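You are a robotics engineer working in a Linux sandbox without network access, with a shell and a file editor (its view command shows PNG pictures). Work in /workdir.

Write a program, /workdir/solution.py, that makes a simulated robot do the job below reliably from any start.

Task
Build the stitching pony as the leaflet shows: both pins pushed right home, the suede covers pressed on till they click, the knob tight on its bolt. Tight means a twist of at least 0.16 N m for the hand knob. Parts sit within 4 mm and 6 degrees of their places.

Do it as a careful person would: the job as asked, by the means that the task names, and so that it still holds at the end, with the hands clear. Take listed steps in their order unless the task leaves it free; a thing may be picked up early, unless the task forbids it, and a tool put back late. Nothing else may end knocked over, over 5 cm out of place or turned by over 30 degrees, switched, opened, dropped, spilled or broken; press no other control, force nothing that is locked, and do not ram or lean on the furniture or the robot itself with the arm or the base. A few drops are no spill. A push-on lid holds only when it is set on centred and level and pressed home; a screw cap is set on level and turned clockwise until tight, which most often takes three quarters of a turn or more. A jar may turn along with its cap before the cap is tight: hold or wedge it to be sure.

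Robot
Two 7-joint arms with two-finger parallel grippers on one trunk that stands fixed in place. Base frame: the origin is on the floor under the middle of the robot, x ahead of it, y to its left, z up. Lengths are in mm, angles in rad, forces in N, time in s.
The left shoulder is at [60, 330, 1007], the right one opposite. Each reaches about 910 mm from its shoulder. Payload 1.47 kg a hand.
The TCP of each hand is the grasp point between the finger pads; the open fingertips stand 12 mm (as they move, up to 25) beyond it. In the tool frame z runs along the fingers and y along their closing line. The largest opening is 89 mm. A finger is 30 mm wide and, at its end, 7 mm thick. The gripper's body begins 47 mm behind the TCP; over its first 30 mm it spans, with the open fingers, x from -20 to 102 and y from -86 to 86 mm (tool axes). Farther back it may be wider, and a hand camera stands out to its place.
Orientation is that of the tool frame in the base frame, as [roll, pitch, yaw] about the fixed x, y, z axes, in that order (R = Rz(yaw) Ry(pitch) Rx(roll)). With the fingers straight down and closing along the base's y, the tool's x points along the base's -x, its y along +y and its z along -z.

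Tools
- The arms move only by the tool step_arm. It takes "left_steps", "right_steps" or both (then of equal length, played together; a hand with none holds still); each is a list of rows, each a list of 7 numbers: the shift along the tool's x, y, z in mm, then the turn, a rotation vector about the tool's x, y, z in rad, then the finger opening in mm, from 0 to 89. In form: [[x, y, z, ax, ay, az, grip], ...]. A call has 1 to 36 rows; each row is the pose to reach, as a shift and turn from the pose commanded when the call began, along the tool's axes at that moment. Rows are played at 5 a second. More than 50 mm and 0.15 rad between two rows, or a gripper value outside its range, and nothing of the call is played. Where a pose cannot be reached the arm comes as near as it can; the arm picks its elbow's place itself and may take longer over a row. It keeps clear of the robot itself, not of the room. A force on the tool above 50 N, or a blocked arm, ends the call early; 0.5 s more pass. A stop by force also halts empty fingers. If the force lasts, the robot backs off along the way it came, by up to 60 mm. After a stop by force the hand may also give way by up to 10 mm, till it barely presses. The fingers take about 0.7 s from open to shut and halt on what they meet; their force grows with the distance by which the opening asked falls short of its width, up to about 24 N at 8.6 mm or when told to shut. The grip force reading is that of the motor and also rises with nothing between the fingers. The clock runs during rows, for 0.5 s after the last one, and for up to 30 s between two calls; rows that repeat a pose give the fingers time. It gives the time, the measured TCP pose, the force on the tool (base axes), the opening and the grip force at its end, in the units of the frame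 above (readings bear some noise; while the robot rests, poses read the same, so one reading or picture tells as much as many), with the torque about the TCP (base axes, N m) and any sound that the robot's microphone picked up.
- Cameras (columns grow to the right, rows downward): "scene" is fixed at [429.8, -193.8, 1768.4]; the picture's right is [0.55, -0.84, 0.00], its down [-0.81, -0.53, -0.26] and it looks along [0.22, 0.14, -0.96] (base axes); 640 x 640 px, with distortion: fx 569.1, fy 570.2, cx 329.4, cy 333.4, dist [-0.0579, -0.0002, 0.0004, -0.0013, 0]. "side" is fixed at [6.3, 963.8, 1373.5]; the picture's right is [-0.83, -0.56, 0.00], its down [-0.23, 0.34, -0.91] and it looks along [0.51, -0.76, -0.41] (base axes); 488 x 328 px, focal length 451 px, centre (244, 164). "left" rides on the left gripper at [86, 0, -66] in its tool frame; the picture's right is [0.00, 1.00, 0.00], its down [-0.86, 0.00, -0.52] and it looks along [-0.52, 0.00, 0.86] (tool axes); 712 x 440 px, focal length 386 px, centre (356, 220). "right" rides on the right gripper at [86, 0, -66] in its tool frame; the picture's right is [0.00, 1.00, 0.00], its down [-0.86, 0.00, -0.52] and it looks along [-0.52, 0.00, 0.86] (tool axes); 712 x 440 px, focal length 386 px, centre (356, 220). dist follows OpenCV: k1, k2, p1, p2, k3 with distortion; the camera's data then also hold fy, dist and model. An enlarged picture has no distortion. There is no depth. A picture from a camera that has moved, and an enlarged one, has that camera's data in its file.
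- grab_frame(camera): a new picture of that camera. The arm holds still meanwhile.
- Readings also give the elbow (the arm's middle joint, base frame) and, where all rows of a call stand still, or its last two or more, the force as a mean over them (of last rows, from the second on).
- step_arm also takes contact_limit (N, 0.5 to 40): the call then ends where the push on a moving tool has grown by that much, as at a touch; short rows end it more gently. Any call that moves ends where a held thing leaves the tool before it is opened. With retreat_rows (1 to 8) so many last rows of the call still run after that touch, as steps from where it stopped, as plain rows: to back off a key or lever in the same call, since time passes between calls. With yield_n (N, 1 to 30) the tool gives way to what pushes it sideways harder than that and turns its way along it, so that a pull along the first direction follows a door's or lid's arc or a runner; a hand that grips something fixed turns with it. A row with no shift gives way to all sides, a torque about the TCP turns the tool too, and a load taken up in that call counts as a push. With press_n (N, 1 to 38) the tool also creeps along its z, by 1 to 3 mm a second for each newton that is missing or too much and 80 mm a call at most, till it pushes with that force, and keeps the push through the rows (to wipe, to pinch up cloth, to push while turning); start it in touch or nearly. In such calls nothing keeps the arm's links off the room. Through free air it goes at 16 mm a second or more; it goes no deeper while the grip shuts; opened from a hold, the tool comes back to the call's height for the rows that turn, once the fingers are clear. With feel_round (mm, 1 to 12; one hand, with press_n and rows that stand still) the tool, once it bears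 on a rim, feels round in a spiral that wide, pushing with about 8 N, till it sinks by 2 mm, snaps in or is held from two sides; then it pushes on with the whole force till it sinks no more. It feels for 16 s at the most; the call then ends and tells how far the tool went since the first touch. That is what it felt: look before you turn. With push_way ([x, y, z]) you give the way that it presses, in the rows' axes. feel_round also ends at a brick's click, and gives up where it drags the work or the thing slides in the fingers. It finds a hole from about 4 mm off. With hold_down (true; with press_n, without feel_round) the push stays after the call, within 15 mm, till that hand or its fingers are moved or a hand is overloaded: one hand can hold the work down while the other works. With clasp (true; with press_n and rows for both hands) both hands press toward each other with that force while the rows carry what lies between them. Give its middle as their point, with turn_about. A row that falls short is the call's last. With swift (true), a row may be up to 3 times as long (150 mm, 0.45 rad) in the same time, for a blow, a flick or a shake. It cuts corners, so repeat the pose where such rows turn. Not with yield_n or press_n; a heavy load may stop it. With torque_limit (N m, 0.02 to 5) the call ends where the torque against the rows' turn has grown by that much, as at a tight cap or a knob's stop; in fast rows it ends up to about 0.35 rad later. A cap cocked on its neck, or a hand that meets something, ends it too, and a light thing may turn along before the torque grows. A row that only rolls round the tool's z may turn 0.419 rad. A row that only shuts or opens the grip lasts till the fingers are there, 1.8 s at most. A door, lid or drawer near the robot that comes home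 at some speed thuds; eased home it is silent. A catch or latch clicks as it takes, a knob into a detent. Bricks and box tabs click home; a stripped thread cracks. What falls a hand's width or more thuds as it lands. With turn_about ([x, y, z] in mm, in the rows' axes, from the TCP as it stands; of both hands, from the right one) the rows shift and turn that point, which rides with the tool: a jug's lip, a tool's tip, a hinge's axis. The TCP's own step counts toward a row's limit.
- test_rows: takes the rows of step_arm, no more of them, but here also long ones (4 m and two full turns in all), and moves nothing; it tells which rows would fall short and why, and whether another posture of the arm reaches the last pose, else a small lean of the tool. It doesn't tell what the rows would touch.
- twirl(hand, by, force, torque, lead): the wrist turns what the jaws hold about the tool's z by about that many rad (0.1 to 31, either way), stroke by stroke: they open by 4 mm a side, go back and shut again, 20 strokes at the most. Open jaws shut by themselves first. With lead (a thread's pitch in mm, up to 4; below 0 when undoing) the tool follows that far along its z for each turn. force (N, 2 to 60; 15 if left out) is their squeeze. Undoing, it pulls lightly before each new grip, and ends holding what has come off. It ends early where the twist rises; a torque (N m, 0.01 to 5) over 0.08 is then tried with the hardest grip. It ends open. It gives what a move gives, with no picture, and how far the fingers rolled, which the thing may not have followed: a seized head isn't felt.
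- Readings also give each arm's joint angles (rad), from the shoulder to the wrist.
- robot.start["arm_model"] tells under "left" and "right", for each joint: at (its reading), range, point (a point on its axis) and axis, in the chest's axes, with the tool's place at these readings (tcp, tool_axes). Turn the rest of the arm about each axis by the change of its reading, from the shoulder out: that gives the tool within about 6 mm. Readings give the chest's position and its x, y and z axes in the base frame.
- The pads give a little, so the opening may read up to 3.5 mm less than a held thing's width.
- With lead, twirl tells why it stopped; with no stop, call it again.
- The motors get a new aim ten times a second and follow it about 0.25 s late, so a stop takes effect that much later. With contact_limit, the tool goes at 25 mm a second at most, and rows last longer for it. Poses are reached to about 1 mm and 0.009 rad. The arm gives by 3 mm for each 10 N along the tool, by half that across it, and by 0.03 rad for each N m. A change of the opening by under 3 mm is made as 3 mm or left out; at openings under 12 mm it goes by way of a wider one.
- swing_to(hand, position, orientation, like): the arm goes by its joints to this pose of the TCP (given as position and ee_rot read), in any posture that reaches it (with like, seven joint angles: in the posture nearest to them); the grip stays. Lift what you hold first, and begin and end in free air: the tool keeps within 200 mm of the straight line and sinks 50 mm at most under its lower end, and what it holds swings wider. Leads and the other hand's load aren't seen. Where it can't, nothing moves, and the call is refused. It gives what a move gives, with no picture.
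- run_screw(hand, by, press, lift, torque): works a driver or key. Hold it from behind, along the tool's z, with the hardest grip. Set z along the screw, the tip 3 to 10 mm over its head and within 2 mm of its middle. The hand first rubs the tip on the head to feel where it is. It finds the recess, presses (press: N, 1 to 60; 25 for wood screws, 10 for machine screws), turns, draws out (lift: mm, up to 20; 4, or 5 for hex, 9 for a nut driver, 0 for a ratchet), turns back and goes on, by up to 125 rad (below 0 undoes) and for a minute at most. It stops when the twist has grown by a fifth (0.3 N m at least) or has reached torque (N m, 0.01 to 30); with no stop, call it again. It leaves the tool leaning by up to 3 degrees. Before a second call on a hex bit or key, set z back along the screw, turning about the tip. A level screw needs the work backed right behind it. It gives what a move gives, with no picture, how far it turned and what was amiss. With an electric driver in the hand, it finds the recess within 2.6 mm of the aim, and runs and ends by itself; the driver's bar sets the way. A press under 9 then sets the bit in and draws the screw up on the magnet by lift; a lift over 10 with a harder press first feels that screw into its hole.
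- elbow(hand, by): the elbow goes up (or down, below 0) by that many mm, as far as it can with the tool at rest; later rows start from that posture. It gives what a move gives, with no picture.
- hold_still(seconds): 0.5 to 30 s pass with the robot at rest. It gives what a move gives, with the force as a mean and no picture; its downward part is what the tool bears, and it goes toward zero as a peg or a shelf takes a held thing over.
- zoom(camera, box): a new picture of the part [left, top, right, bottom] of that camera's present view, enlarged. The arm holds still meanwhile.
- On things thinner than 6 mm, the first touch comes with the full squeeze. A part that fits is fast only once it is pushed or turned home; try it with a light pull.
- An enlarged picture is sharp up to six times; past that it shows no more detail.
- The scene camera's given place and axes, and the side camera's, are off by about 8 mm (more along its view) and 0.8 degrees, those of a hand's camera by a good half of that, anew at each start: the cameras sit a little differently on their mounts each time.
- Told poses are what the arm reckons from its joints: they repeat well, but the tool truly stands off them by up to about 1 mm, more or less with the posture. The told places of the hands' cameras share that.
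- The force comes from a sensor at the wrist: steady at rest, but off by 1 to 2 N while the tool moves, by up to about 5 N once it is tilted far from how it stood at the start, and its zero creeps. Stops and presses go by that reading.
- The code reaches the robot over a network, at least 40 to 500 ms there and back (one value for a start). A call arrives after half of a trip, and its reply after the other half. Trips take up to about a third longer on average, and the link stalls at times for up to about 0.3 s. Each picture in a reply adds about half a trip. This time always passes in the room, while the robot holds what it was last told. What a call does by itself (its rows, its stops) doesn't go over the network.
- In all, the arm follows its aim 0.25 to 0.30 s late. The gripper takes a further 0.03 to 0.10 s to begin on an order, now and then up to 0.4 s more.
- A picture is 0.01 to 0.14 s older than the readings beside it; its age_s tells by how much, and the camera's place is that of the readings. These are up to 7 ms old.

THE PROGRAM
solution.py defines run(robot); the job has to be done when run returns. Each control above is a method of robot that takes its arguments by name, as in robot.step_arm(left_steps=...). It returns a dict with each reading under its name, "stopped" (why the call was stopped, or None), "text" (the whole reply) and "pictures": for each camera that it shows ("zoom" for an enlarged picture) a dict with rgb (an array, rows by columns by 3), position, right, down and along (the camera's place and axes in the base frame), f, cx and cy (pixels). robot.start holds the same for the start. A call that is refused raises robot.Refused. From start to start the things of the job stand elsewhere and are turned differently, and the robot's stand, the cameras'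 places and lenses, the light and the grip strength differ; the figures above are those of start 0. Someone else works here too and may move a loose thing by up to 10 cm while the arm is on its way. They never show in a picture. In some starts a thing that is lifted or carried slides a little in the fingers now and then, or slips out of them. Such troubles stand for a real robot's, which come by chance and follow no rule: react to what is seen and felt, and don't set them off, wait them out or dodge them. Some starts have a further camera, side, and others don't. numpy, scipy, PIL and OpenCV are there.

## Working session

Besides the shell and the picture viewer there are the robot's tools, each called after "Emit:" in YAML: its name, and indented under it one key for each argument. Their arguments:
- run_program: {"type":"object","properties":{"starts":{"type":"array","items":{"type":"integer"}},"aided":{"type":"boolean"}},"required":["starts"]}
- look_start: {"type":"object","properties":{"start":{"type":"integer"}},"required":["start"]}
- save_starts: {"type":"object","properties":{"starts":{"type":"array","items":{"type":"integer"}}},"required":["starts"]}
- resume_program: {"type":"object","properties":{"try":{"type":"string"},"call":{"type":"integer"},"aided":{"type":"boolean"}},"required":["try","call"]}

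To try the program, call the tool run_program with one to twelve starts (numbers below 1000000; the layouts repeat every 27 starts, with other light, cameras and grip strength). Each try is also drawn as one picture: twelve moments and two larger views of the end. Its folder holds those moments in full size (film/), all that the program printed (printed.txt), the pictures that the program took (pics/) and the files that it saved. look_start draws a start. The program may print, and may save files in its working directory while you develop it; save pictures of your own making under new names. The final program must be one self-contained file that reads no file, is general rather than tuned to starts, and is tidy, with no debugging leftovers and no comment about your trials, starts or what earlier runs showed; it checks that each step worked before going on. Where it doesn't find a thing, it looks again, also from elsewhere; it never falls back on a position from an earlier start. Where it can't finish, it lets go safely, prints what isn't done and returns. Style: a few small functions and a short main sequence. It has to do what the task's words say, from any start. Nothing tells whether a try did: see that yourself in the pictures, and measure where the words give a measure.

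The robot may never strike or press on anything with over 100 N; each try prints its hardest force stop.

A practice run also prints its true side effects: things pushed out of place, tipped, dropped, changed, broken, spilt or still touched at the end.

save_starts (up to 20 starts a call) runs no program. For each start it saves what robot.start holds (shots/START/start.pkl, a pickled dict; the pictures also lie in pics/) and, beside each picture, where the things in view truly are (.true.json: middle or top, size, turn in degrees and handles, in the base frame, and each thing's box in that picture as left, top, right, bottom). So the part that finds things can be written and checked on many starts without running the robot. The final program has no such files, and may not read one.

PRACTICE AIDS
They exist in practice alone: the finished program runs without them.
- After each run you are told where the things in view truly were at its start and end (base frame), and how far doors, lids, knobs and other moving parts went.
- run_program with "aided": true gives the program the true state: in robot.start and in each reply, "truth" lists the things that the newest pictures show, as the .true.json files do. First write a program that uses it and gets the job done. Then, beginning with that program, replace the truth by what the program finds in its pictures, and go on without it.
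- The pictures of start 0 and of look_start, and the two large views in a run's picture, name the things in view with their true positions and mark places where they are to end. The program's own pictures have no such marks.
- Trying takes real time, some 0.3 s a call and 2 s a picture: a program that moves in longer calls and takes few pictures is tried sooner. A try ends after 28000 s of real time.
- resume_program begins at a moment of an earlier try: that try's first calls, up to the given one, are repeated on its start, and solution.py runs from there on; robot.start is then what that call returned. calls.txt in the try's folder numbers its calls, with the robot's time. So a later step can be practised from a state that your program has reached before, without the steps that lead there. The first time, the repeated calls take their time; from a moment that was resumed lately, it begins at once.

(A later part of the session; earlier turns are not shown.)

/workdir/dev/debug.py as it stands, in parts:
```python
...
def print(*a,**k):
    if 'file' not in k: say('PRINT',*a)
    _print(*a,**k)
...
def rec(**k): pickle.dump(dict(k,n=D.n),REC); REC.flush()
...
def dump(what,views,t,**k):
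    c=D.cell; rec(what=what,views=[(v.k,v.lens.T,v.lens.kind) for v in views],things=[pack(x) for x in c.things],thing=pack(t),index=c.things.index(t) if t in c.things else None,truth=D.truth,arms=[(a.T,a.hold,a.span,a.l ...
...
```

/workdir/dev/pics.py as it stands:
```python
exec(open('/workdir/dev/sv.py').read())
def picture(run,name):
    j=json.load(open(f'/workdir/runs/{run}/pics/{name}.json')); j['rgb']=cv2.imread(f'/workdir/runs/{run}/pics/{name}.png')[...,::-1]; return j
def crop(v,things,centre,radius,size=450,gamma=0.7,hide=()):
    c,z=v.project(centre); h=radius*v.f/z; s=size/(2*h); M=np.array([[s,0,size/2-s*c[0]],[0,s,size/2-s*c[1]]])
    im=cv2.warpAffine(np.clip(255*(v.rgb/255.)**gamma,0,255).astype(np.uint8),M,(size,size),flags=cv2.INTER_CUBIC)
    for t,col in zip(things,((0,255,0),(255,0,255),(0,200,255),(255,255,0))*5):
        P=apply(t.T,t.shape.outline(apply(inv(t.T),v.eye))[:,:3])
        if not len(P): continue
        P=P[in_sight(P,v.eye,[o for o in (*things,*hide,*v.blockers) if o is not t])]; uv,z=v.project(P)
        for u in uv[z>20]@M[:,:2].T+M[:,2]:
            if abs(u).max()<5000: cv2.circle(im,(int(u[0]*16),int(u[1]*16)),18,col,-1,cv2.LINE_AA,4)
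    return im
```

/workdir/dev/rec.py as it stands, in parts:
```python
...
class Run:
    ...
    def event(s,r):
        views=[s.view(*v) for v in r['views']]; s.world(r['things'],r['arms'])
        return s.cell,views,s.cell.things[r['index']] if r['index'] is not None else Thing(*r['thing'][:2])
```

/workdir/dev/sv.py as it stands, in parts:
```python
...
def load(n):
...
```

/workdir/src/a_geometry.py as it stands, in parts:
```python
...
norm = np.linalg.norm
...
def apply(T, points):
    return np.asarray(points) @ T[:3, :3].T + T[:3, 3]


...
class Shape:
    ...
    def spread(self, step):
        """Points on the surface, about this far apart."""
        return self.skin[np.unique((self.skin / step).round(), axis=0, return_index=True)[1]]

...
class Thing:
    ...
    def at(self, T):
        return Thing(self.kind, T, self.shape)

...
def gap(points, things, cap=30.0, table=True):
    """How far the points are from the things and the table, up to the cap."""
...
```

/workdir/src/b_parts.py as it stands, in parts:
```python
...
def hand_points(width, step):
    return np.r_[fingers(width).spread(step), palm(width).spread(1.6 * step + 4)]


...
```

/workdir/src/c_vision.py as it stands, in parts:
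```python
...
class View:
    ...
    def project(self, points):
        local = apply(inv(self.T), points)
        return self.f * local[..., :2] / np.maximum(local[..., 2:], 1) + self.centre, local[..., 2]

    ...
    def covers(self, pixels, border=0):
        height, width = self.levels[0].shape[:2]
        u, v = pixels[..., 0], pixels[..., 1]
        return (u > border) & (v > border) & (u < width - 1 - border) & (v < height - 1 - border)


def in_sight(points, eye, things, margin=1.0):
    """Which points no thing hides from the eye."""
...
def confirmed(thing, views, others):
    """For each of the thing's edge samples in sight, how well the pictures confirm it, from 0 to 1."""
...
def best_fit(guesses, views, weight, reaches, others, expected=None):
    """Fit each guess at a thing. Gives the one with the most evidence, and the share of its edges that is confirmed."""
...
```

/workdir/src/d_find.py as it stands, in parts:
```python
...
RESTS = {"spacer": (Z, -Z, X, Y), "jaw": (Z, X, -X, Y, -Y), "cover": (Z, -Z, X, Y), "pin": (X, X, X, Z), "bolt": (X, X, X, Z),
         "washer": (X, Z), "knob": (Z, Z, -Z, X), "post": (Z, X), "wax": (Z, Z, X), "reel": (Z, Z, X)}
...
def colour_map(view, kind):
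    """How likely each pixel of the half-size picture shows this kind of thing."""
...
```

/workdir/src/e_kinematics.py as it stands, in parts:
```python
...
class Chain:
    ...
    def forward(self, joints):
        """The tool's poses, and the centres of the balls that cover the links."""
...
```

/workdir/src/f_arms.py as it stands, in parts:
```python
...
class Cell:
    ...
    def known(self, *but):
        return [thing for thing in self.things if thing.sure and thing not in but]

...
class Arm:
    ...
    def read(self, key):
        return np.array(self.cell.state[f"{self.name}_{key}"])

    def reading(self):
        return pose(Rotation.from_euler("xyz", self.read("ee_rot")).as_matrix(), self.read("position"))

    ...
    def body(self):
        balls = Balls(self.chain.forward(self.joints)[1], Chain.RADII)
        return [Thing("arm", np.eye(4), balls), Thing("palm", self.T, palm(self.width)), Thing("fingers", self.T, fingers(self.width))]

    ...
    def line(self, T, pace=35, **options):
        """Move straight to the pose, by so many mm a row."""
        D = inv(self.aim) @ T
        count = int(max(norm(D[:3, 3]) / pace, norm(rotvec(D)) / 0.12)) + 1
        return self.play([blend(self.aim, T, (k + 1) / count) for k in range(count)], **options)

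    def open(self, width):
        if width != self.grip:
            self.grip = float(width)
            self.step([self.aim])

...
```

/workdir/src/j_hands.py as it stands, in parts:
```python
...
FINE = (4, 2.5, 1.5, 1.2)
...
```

```bash
cd /workdir; export OMP_NUM_THREADS=1 OPENBLAS_NUM_THREADS=1; grep -c "hardest press" runs/037_start*/log.txt; n=$(grep -n "hardest press" runs/037_start8/log.txt | head -1 | cut -d: -f1); sed -n "$((n-8)),$((n+6))p" runs/037_start8/log.txt | cut -c1-250; cat > /tmp/z2.py <<'E'
exec(open('/workdir/dev/rec.py').read())
rows=[]
for run,n in (('037_start8',579),('037_start8',517),('037_start11',447),('037_start11',494)):
    R=Run(run)
    r=[r for r in R.recs if r['what']=='recheck' and r['n']==n and r['thing'][0]=='bolt'][0]
    cell,views,t=R.event(r)
    for T in (t.T,*r['poses'][0]):
        c=t.at(T); m=best_fit([c],views,r['weight'],FINE,cell.known(t)); print(run,n,round(m.evidence,1),[ (round((confirmed(m.thing,[v],cell.known(t))[5:]-.45).sum()),len(confirmed(m.thing,[v],cell.known(t)))-5) for v in views])
    c=apply(t.T,(0,0,38)); near=[t]+[x for x in cell.known(t) if x.kind in('jaw','washer','cover')]
    ims=[]
    for v in views: ims+=[crop(v,[],c,60,330),crop(v,near,c,60,330)]
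    rows.append(np.pad(np.hstack(ims),((0,0),(0,1980-330*len(ims)),(0,0))))
cv2.imwrite('/tmp/m.jpg',np.vstack(rows)[...,::-1])
E
python3 /tmp/z2.py
```

```text
runs/037_start10/log.txt:0
runs/037_start11/log.txt:0
runs/037_start12/log.txt:0
runs/037_start13/log.txt:0
runs/037_start2/log.txt:0
runs/037_start3/log.txt:0
runs/037_start5/log.txt:0
runs/037_start8/log.txt:244
[326 543s c85]   load cover tool d [ 0.2  0.  -2. ] r [  0.  -11.5   0. ] share 0.86/270 3 views true[ 0.7  0.5 -0. ]
[328 551s c85]     > stopped in row 20 (left hand): CONTACT
[328 551s c85]   push 10 short 0.0 side [-0.4 -1.1  0. ] F [-0.4 -0.1  1.3] w 54.8
[331 551s c86]   recheck base d[-0.4  0.1  0.6] r[0.2 0.  0.3] share 0.88/1200 3 views true[0.5 0.4 0.7]
[331 551s c86]   recheck jaw d[-0.3 -0.2  0.1] r[ 0.2 -0.   0.3] share 0.90/206 3 views true[0.1 0.9 0.8]
[331 551s c86]   load cover tool d [ 0.   0.  -0.3] r [ 0.  -0.4 -0. ] share 0.91/281 3 views true[0.4 0.8 0.3]
[333 556s c86]     > heard: snap
[333 556s c86]   click True True short -1.8 F [-0.6  2.6 15.3]
[335 560s c86]     > the left wrist leant on something, up to 52 N | hardest press of base, trunk or arm so far: 52 N | stops so far: 1 | stopped in row 6 (left hand): the arm was blocked (hand on something outside)
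[338 560s c87]   recheck base d[ 0.1 -0.3 -0.1] r[-0.  -0.  -0.2] share 0.89/1412 3 views true[0.6 0.1 0.5]
[338 560s c87]   recheck jaw d[-0.1  0.1  0. ] r[ 0.  -0.   0.3] share 0.91/203 3 views true[ 0.2 -0.2  0.6]
[338 560s c87]   recheck cover d[0.3 1.9 0.9] r[-0.   0.2  0.8] share 0.94/306 3 views true[ 0.2  0.6 -0.3]
[338 560s c87]   rest cover short -0.6 fast True
[338 560s c87] checkpoint 338
[338 560s c87] INSTALL cover
037_start8 579 45.4 [(25, 52), (11, 51), (12, 52)]
037_start8 579 47.7 [(22, 48), (9, 61), (19, 48)]
037_start8 579 30.5 [(20, 44), (9, 61), (4, 65)]
037_start8 579 25.1 [(17, 40), (4, 61), (6, 65)]
037_start8 517 38.9 [(25, 54), (11, 50), (5, 47)]
037_start8 517 48.1 [(17, 50), (14, 57), (19, 46)]
037_start8 517 25.0 [(11, 46), (10, 58), (6, 62)]
037_start8 517 -1.2 [(5, 42), (8, 60), (-11, 26)]
037_start11 447 30.4 [(6, 41), (8, 49), (18, 57)]
037_start11 447 36.7 [(12, 38), (11, 59), (16, 63)]
037_start11 447 17.4 [(9, 22), (5, 59), (5, 63)]
037_start11 447 4.9 [(7, 31), (-1, 60), (1, 91)]
037_start11 494 35.0 [(12, 26), (11, 55), (14, 54)]
037_start11 494 40.2 [(13, 35), (17, 53), (13, 62)]
037_start11 494 33.0 [(11, 46), (16, 59), (8, 63)]
037_start11 494 20.4 [(10, 50), (14, 58), (-1, 92)]
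```

View /tmp/m.jpg

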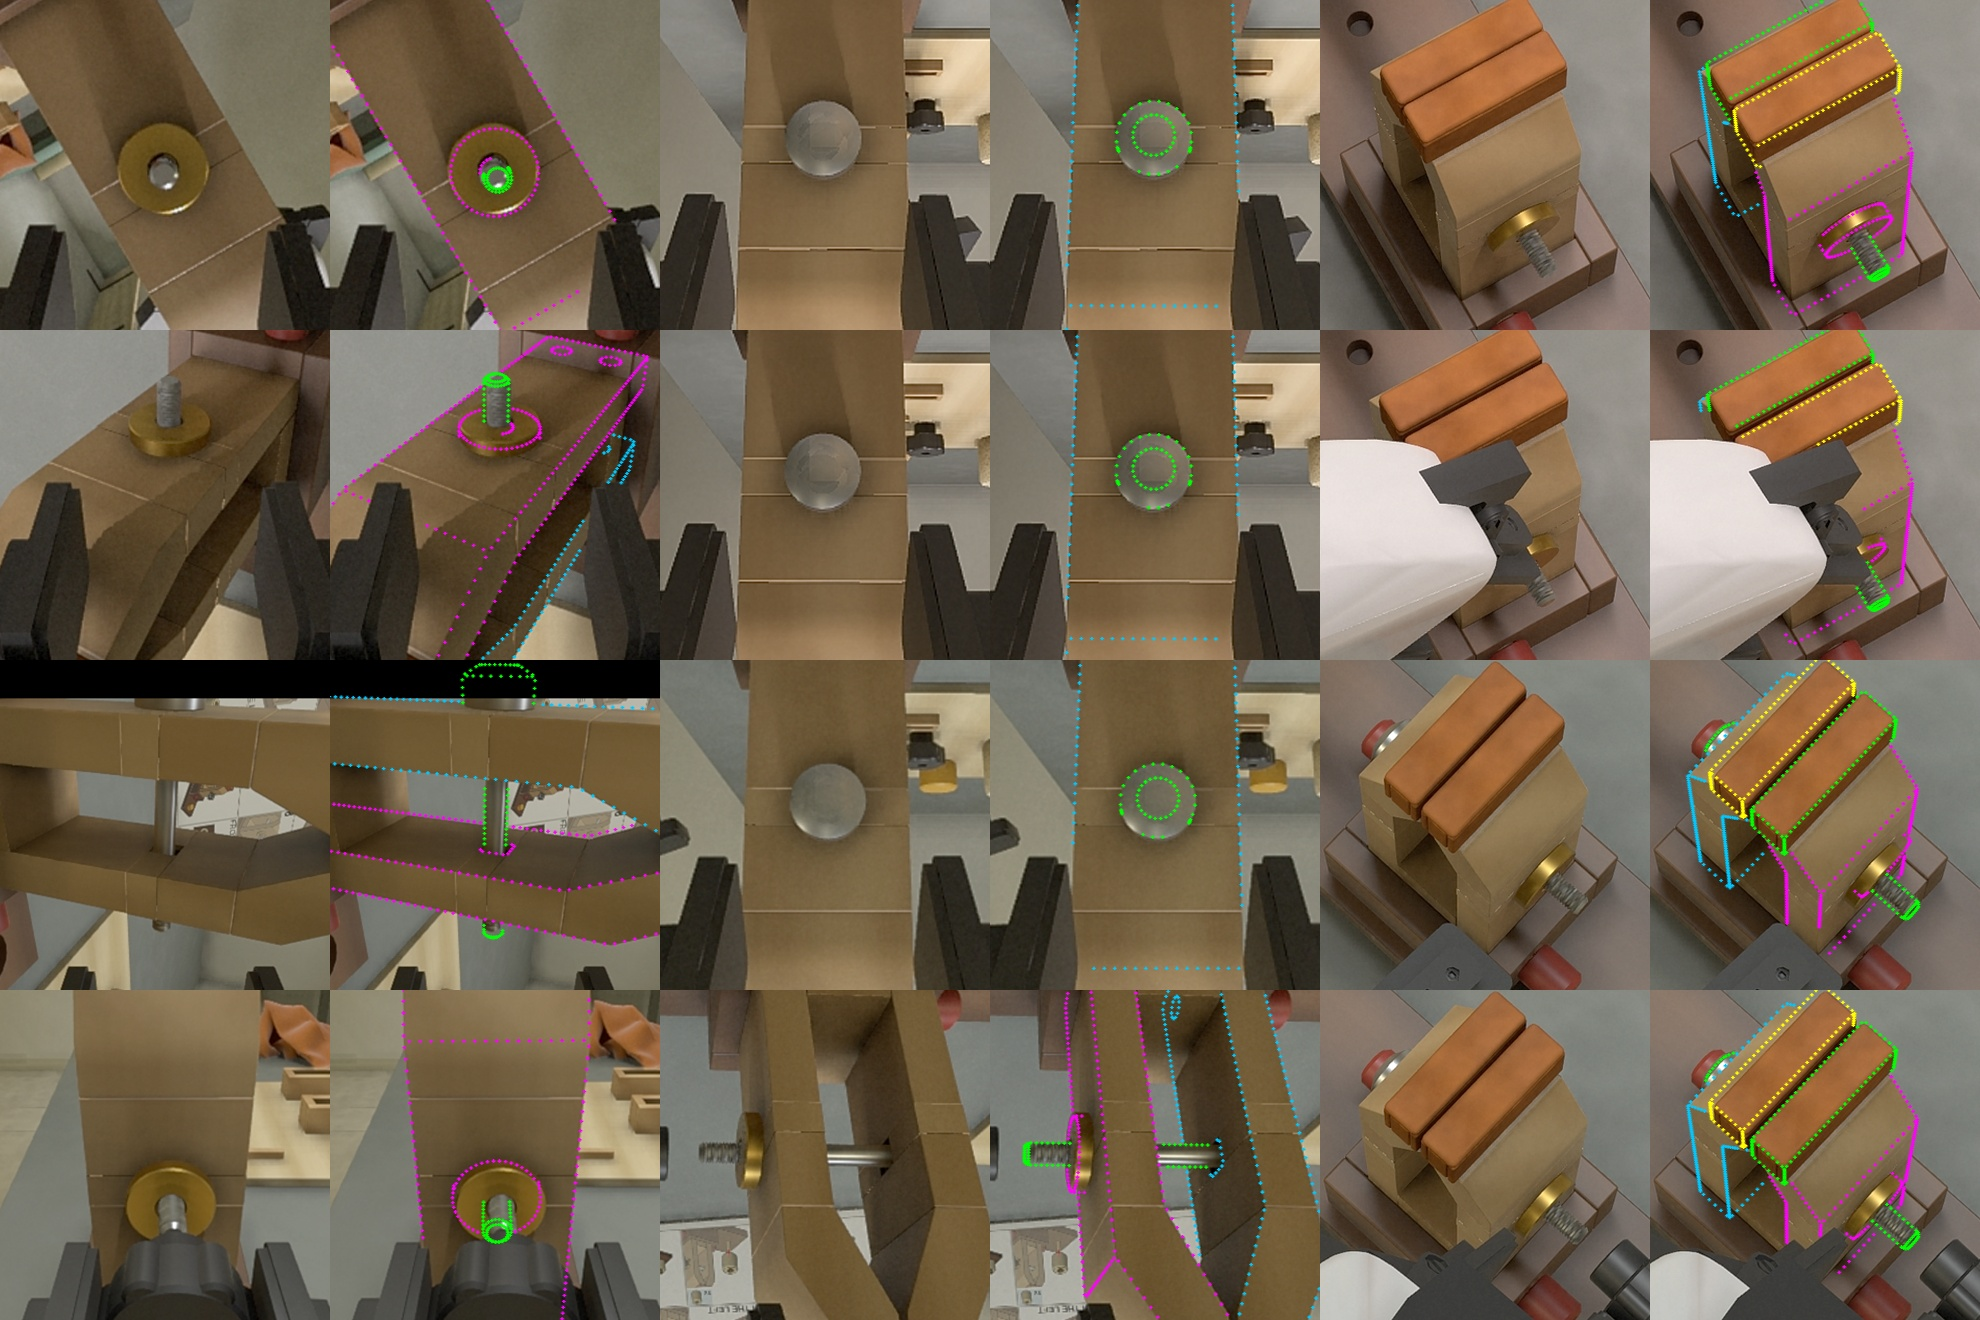

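```bash
cd /workdir; export OMP_NUM_THREADS=1 OPENBLAS_NUM_THREADS=1; grep "grip cover" runs/037_start8/log.txt; cat > /tmp/z3.py <<'E'
exec(open('/workdir/dev/rec.py').read())
np.set_printoptions(precision=2,suppress=True,linewidth=200)
R=Run('037_start8')
ev=[r for r in R.recs if r['what']=='load' and r['n']==331][0]
cell,views,t=R.event(ev)
for r in R.recs:
    if r['what']=='move' and 316<=r['n']<=337:
        s=r['state']; print(r['n'],r['control'],r['args'].get('hand') or [k for k in r['args'] if 'steps' in k],np.array(s['left_position']),np.array(s['left_joint angles']),s['left_elbow'],s['left_force'])
        cell.state.update(s)
        for a in cell.arms: a.T=a.reading()
        if r['n'] in (333,335):
            balls=cell.left.chain.forward(cell.left.joints)[1]
            for th in cell.known()+cell.right.body():
                g=(gap(balls,[th],200,False)-Chain.RADII); h=gap(apply(cell.left.T,hand_points(60,8)),[th],200,False).min()
                if min(g.min(),h)<100: print('   ',th.kind,g.min().round(),g.argmin(),h.round())
            print(balls.round()); print(cell.left.T)
print([(t.kind,t.middle) for t in cell.known() if t.kind in('leaflet','wall','base','jaw board')])
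print([t for t in ev['truth'] if t['name'] not in NAMES])
E
python3 /tmp/z3.py; ls runs/037_start8/film
```

```text
[309 517s c83]  grip cover left price 7.5 w 54.5 z [0.1, -0.02, -0.99] -> [0.0, -0.97, 0.26] local [17.3  0.  10.4]
[347 576s c92]  grip cover left price 5.5 w 54.5 z [0.03, -0.24, -0.97] -> [0.0, -0.26, -0.97] local [11.4  0.  30.5]
316 step_arm ['left_steps'] [745.5 151.1 827.7] [ 0.23  0.94  0.05  1.05 -0.05  1.07  0.09] [321.1, 267.0, 1137.1] [0.0, -0.2, -0.5]
317 swing_to left [640.1  81.7 907.4] [ 0.21  0.71  0.06  1.24  0.42  1.33 -0.44] [284.7, 279.0, 1196.0] [-0.2, -0.2, -0.5]
318 swing_to left [ 535.2    9.  1041.2] [ 0.17  0.47  0.09  1.44  0.89  1.6  -0.96] [236.1, 295.1, 1244.0] [-0.3, -0.6, -1.0]
319 swing_to left [ 507.3  -35.8 1030.2] [ 0.38  0.38 -0.12  2.15  1.97  1.67 -2.53] [206.8, 277.9, 1260.0] [-0.2, -0.2, -0.4]
320 swing_to left [507.2 -35.6 980. ] [ 0.22  0.5   0.04  2.12  1.92  1.65 -2.65] [241.0, 286.0, 1239.1] [-0.2, -0.2, -0.4]
321 swing_to right [507.  -35.7 980.2] [ 0.23  0.5   0.04  2.12  1.92  1.65 -2.65] [241.0, 286.0, 1239.1] [-0.3, -0.2, -0.4]
322 swing_to right [507.  -35.7 980.2] [ 0.23  0.5   0.04  2.12  1.92  1.65 -2.65] [241.0, 286.0, 1239.1] [-0.2, -0.4, -0.5]
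327 step_arm ['left_steps'] [508.1 -37.  968.7] [ 0.19  0.68  0.09  2.05  1.97  1.85 -2.74] [280.0, 284.0, 1202.2] [-0.3, -0.6, -1.1]
328 step_arm ['left_steps'] [508.  -38.5 944.6] [ 0.19  0.75  0.09  2.01  1.95  1.86 -2.78] [293.0, 281.1, 1184.9] [-0.4, -0.1, 1.3]
332 step_arm ['left_steps'] [508.1 -40.  943.9] [ 0.19  0.76  0.1   2.01  1.96  1.87 -2.79] [295.2, 279.9, 1183.2] [-0.1, 0.9, 9.7]
333 step_arm ['left_steps'] [507.9 -39.8 943.2] [ 0.19  0.76  0.09  2.01  1.95  1.86 -2.79] [294.1, 280.1, 1183.8] [-0.6, 2.6, 15.3]
    base 46.0 14 43
    jaw board 19.0 14 62
    trunk 93.0 1 200
    jaw 135.0 2 4
    jaw 107.0 15 4
    spacer 123.0 15 42
    cover 135.0 2 2
    cover 16.0 14 48
    pin 108.0 15 65
    pin 83.0 15 48
    bolt 16.0 14 92
    fingers 135.0 2 87
[[ 121.  318. 1072.]
 [ 188.  305. 1145.]
 [ 302.  309. 1182.]
 [ 286.  251. 1186.]
 [ 388.  253. 1147.]
 [ 415.  241. 1073.]
 [ 413.  227. 1007.]
 [ 416.  214.  940.]
 [ 438.  204.  880.]
 [ 460.  235. 1023.]
 [ 500.  229.  969.]
 [ 522.  219.  909.]
 [ 480.  212.  894.]
 [ 495.  186.  866.]
 [ 507.  179.  831.]
 [ 507.  139.  851.]]
[[ -0.01  -1.     0.   507.9 ]
 [  0.45  -0.    -0.89 -39.8 ]
 [  0.89  -0.01   0.45 943.2 ]
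 [  0.     0.     0.     1.  ]]
334 step_arm ['left_steps'] [508.2 -38.8 943.6] [ 0.19  0.75  0.09  2.01  1.95  1.86 -2.78] [294.0, 281.0, 1184.9] [-0.3, -0.5, -0.3]
335 step_arm ['left_steps'] [508.1   9.4 921.9] [ 0.12  0.81  0.04  2.01  1.85  1.95 -2.83] [305.8, 297.9, 1172.0] [-0.4, -0.3, -0.3]
    base 58.0 15 52
    jaw board -3.0 14 45
    jaw 135.0 2 32
    jaw 135.0 2 4
    spacer 135.0 2 70
    cover 135.0 2 32
    cover 14.0 15 35
    pin 135.0 2 65
    pin 124.0 15 52
    bolt -4.0 14 44
[[ 124.  322. 1069.]
 [ 196.  313. 1138.]
 [ 310.  328. 1171.]
 [ 301.  268. 1173.]
 [ 400.  283. 1130.]
 [ 425.  276. 1055.]
 [ 421.  268.  988.]
 [ 423.  260.  921.]
 [ 443.  255.  859.]
 [ 468.  275. 1003.]
 [ 508.  273.  948.]
 [ 528.  268.  886.]
 [ 486.  262.  873.]
 [ 499.  236.  844.]
 [ 511.  229.  809.]
 [ 510.  189.  830.]]
[[ -0.03  -1.    -0.01 508.1 ]
 [  0.46  -0.    -0.89   9.4 ]
 [  0.89  -0.03   0.46 921.9 ]
 [  0.     0.     0.     1.  ]]
[('base', array([508.49, -43.56, 769.65])), ('jaw board', array([587.95, 254.38, 757.81])), ('leaflet', array([ 968.06, -145.14,  875.39])), ('wall', array([ 500.  , -868.72, 1000.  ]))]
[]
00_0s.png
01_38s.png
02_108s.png
03_154s.png
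04_220s.png
05_344s.png
06_477s.png
07_730s.png
08_859s.png
09_1005s.png
10_1238s.png
11_1432s.png
```

View /workdir/runs/037_start8/film.png

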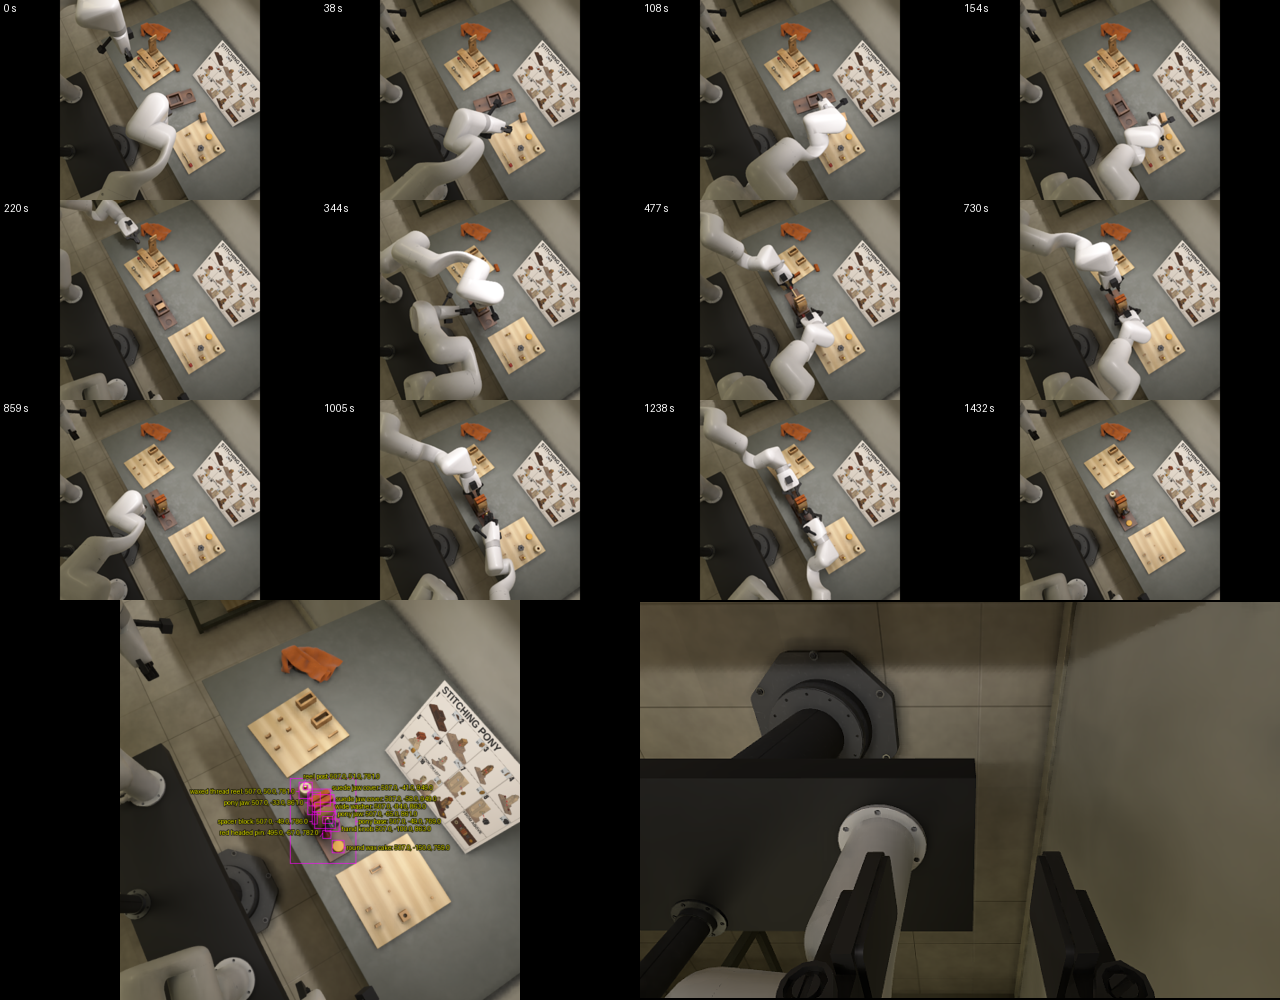

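```bash
cd /workdir; export OMP_NUM_THREADS=1 OPENBLAS_NUM_THREADS=1
cat > dev/hue.py <<'E'
exec(open('/workdir/dev/rec.py').read())
import sys
def hue(thing, views, others):
    skin = thing.shape.spread(4)
    skin = skin[skin[:, 2] < 0] if thing.kind == "pin" else skin
    points, odds = apply(thing.T, 0.85 * skin + 0.15 * skin.mean(0)), [np.zeros(1)]
    for view in views:
        pixels, depth = view.project(points)
        u, v = (pixels[view.covers(pixels) & (depth > 20) & in_sight(points, view.eye, [*others, *view.blockers])] / 2).astype(int).T
        odds.append(colour_map(view, thing.kind)[v, u] / 255)
    return np.concatenate(odds).mean()
out=[]
for run in sys.argv[2:]:
    R=Run(run)
    if not R.ck: continue
    for r in R.recs:
        if r['what']!='find' or r['thing'][0] not in RESTS: continue
        if not any(k=='base' for k,*_ in r['things']): continue
        cell,views,thing=R.event(r)
        tr=[t for t in r['truth'] if NAMES.get(t['name'])==thing.kind]
        err=min([norm(t['centre']-thing.middle) for t in tr],default=-1)
        others=[t for t in cell.known() if not(t.kind==thing.kind and norm(t.middle-thing.middle)<30 and len(views)<10)]
        out.append((run,r['n'],thing.kind,len(views),r['share'],hue(thing,views,others),err))
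pickle.dump(out,open(sys.argv[1],'wb'))
E
(python3 dev/hue.py /tmp/h1.pkl 037_start{2,3,5,8} 036_start{0,1,4,6} &  python3 dev/hue.py /tmp/h2.pkl 037_start{10,11,12,13} 036_start{7,9,14,17}; wait); python3 - <<'E'
import pickle,numpy as np
O=pickle.load(open('/tmp/h1.pkl','rb'))+pickle.load(open('/tmp/h2.pkl','rb'))
for k in sorted({o[2] for o in O}):
    g=[o for o in O if o[2]==k and o[6]<12]; b=[o for o in O if o[2]==k and o[6]>=12]
    print(k,len(g),'hue',np.percentile([o[5] for o in g],[0,5,25,50,100]).round(2),'share',np.percentile([o[4] for o in g],[0,5,25,50]).round(2),'BAD',[(round(o[4],2),round(o[5],2)) for o in b])
E
```

```text
bolt 33 hue [0.28 0.35 0.41 0.47 0.52] share [0.61 0.64 0.74 0.78] BAD []
cover 100 hue [0.7  0.78 0.85 0.88 0.98] share [0.65 0.75 0.81 0.84] BAD [(np.float64(0.48), np.float64(0.36))]
jaw 68 hue [0.56 0.61 0.69 0.74 0.85] share [0.76 0.78 0.82 0.85] BAD []
knob 53 hue [0.47 0.53 0.61 0.67 0.79] share [0.7  0.75 0.79 0.81] BAD []
pin 66 hue [0.29 0.63 0.67 0.71 0.91] share [0.68 0.72 0.77 0.8 ] BAD [(np.float64(0.64), np.float64(0.65))]
post 25 hue [0.46 0.47 0.5  0.55 0.66] share [0.78 0.79 0.83 0.86] BAD []
reel 25 hue [0.46 0.46 0.49 0.5  0.55] share [0.71 0.72 0.77 0.79] BAD []
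spacer 32 hue [0.56 0.59 0.68 0.73 0.8 ] share [0.79 0.84 0.88 0.91] BAD []
washer 35 hue [0.21 0.33 0.44 0.46 0.57] share [0.61 0.74 0.81 0.83] BAD [(np.float64(0.67), np.float64(0.0)), (np.float64(0.63), np.float64(0.0)), (np.float64(0.64), np.float64(0.0)), (np.float64(0.65), np.float64(0.0)), (np.float64(0.54), np.float64(0.0)), (np.float64(0.66), np.float64(0.0)), (np.float64(0.6), np.float64(0.0)), (np.float64(0.59), np.float64(0.0)), (np.float64(0.64), np.float64(0.0)), (np.float64(0.58), np.float64(0.0)), (np.float64(0.65), np.float64(0.0)), (np.float64(0.52), np.float64(0.0)), (np.float64(0.66), np.float64(0.0)), (np.float64(0.64), np.float64(0.0))]
wax 25 hue [0.46 0.5  0.7  0.75 0.83] share [0.71 0.81 0.85 0.87] BAD []
```

```bash
cd /workdir; export OMP_NUM_THREADS=1 OPENBLAS_NUM_THREADS=1; python3 - <<'E'
import json,glob
for f in sorted(glob.glob('shots/7/pics/*scene*.true.json')):
    d=json.load(open(f)); d=d if isinstance(d,list) else d.get('things',d)
    for t in d:
        if any(k in t['name'] for k in('bolt','cover','jaw')): print({k:v for k,v in t.items() if k!='box'})
E
grep -n "cover\|bolt\|PRINT" runs/036_start7/log.txt | grep "find\|grip\|PRINT\|PUT" | cut -c1-170 | head -30; ls runs/036_start7/*find_cover* runs/036_start7/*re_cover*
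```

```text
{'name': 'pony jaw', 'centre': [435.0, 211.0, 755.0], 'size': [30.0, 50.0, 190.0], 'yaw': -23.0, 'tilt': 85, 'foot_top_z': [727.0, 783.0]}
{'name': 'pony jaw', 'centre': [607.0, 301.0, 844.0], 'size': [30.0, 50.0, 190.0], 'yaw': -19.0, 'tilt': 0, 'foot_top_z': [749.0, 939.0]}
{'name': 'carriage bolt', 'centre': [474.0, 167.0, 755.0], 'size': [22.0, 22.0, 96.0], 'yaw': -155.0, 'tilt': 97, 'foot_top_z': [738.0, 773.0]}
{'name': 'suede jaw cover', 'centre': [699.0, 100.0, 753.0], 'size': [15.0, 55.0, 25.0], 'yaw': -90.0, 'tilt': 86, 'foot_top_z': [740.0, 766.0]}
{'name': 'suede jaw cover', 'centre': [515.0, 156.0, 762.0], 'size': [15.0, 55.0, 25.0], 'yaw': 175.0, 'tilt': 7, 'foot_top_z': [749.0, 776.0]}
{'name': 'jaw board', 'centre': [585.0, 240.0, 758.0], 'size': [240.0, 260.0, 37.0], 'yaw': -90.0, 'tilt': 0, 'foot_top_z': [740.0, 777.0]}
12:[32 45s c16] find cover [698.8  99.6 752.4] up [0.99, 0.16, 0.05] 0.80 15 views true[-0.2 -0.4 -0.6]
13:[32 45s c17] find cover [514.8 155.1 762.5] up [-0.1, 0.0, 0.99] 0.83 15 views true[-0.2 -0.9  0.5]
21:[32 45s c30] find bolt [467.4 166.5 754. ] up [0.81, 0.58, 0.06] 0.69 15 views true[-6.6 -0.5 -1. ]
149:[306 509s c77]   find cover [698.9 100.1 753.4] up [0.99, 0.14, 0.07] 0.81 2 views true[-0.1  0.1  0.4]
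150:[306 509s c78]  grip cover left price 5.5 w 54.5 z [0.63, -0.2, -0.75] -> [-0.02, -0.71, -0.71] local [21.1  0.  19.2]
154:[314 522s c78]  PUT cover
171:[341 566s c82]   find cover [515.5 155.9 762.9] up [-0.1, -0.03, 0.99] 0.85 2 views true[ 0.5  0.9 -0.1]
172:[342 569s c83]  grip cover right price 3.8 w 54.5 z [0.1, 0.02, -0.99] -> [0.0, 0.0, -1.0] local [-7.  -0.  27.7]
176:[352 586s c83]  PUT cover
242:[424 670s c92] PRINT Starting this step afresh: the cover doesn't go in
245:[429 680s c93]   PUT cover STAGE [ 660.1 -151.4  740. ] up[0. 0. 1.]
255:[449 711s c96]   find cover [ 659.2 -151.6  753.4] up [-0.07, -0.01, 1.0] 0.91 2 views true[-1.8  1.4 -0.6]
256:[449 711s c97]  grip cover right price 4.0 w 54.5 z [0.03, -0.06, -1.0] -> [-0.0, -0.0, -1.0] local [-7.  -0.  27.7]
260:[458 726s c97]  PUT cover
326:[530 812s c108] PRINT Starting this step afresh: the cover doesn't go in
329:[535 824s c108]   PUT cover STAGE [ 620.1 -153.4  740. ] up[0. 0. 1.]
339:[558 858s c111]   find cover [ 620.8 -154.3  753.7] up [0.04, -0.03, 1.0] 0.84 2 views true[-0.2  0.7 -0.3]
340:[558 858s c111]  grip cover right price 4.1 w 54.5 z [-0.02, -0.05, -1.0] -> [-0.0, -0.0, -1.0] local [ 7.   0.  27.7]
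344:[567 874s c112]  PUT cover
410:[639 965s c121] PRINT Starting this step afresh: the cover doesn't go in
413:[641 972s c122]   PUT cover STAGE [ 660.1 -151.4  740. ] up[0. 0. 1.]
424:[667 1011s c125]   find cover [ 588.9 -153.5  754. ] up [-0.05, 0.01, 1.0] 0.89 2 views true[-1.1  0.5  1. ]
425:[667 1011s c127]  grip cover right price 4.8 w 14.5 z [-0.0, -0.05, -1.0] -> [0.0, -0.0, -1.0] local [ 0.   0.  30.8]
429:[674 1024s c127] PRINT Starting this step afresh: the right hand got no good hold on the cover
435:[690 1053s c128]   find cover [ 591.1 -153.1  753.4] up [-0.06, 0.02, 1.0] 0.82 2 views true[ 0.1 -0.1  0.4]
436:[690 1053s c129]  grip cover right price 12.0 w 54.5 z [-0.02, -0.06, -1.0] -> [-0.0, -0.0, -1.0] local [-12.   -0.   35.2]
440:[699 1070s c129]  PUT cover
506:[772 1161s c140] PRINT Starting this step afresh: the cover doesn't go in
509:[776 1171s c140]   PUT cover STAGE [ 660.1 -151.4  740. ] up[0. 0. 1.]
519:[800 1212s c143]   find cover [ 658.7 -151.2  753.4] up [-0.05, 0.04, 1.0] 0.84 2 views true[-0.3  0.8 -0.6]
runs/036_start7/d0306_find_cover.jpg
runs/036_start7/d0309_re_cover.jpg
runs/036_start7/d0333_re_cover.jpg
runs/036_start7/d0341_find_cover.jpg
runs/036_start7/d0347_re_cover.jpg
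runs/036_start7/d0449_find_cover.jpg
runs/036_start7/d0453_re_cover.jpg
runs/036_start7/d0558_find_cover.jpg
runs/036_start7/d0562_re_cover.jpg
runs/036_start7/d0667_find_cover.jpg
runs/036_start7/d0671_re_cover.jpg
runs/036_start7/d0690_find_cover.jpg
runs/036_start7/d0694_re_cover.jpg
runs/036_start7/d0800_find_cover.jpg
runs/036_start7/d0804_re_cover.jpg
runs/036_start7/d0914_find_cover.jpg
runs/036_start7/d0918_re_cover.jpg
runs/036_start7/d1025_find_cover.jpg
runs/036_start7/d1029_re_cover.jpg
runs/036_start7/d1127_find_cover.jpg
runs/036_start7/d1130_re_cover.jpg
runs/036_start7/d1236_find_cover.jpg
runs/036_start7/d1240_re_cover.jpg
```

```bash
cd /workdir; export OMP_NUM_THREADS=1 OPENBLAS_NUM_THREADS=1; cat > /tmp/z4.py <<'E'
exec(open('/workdir/dev/rec.py').read())
R=Run('036_start7'); ims=[]
for n in (341,347,449):
    r=[r for r in R.recs if r['what'] in('find','recheck') and r['n']==n and r['thing'][0]=='cover'][0]
    cell,views,t=R.event(r)
    for v in views: ims.append(crop(v,[],t.middle-(20,0,0),70,500))
r=[r for r in R.recs if r['what']=='load' and r['n']>352][0]
cell,views,t=R.event(r)
for v in views: ims.append(crop(v,[],t.middle,80,500))
ims+=[0*ims[0]]*(8-len(ims))
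cv2.imwrite('/tmp/m.jpg',np.vstack([np.hstack(ims[:4]),np.hstack(ims[4:8])])[...,::-1])
E
python3 /tmp/z4.py
```

```text
(no output)
```

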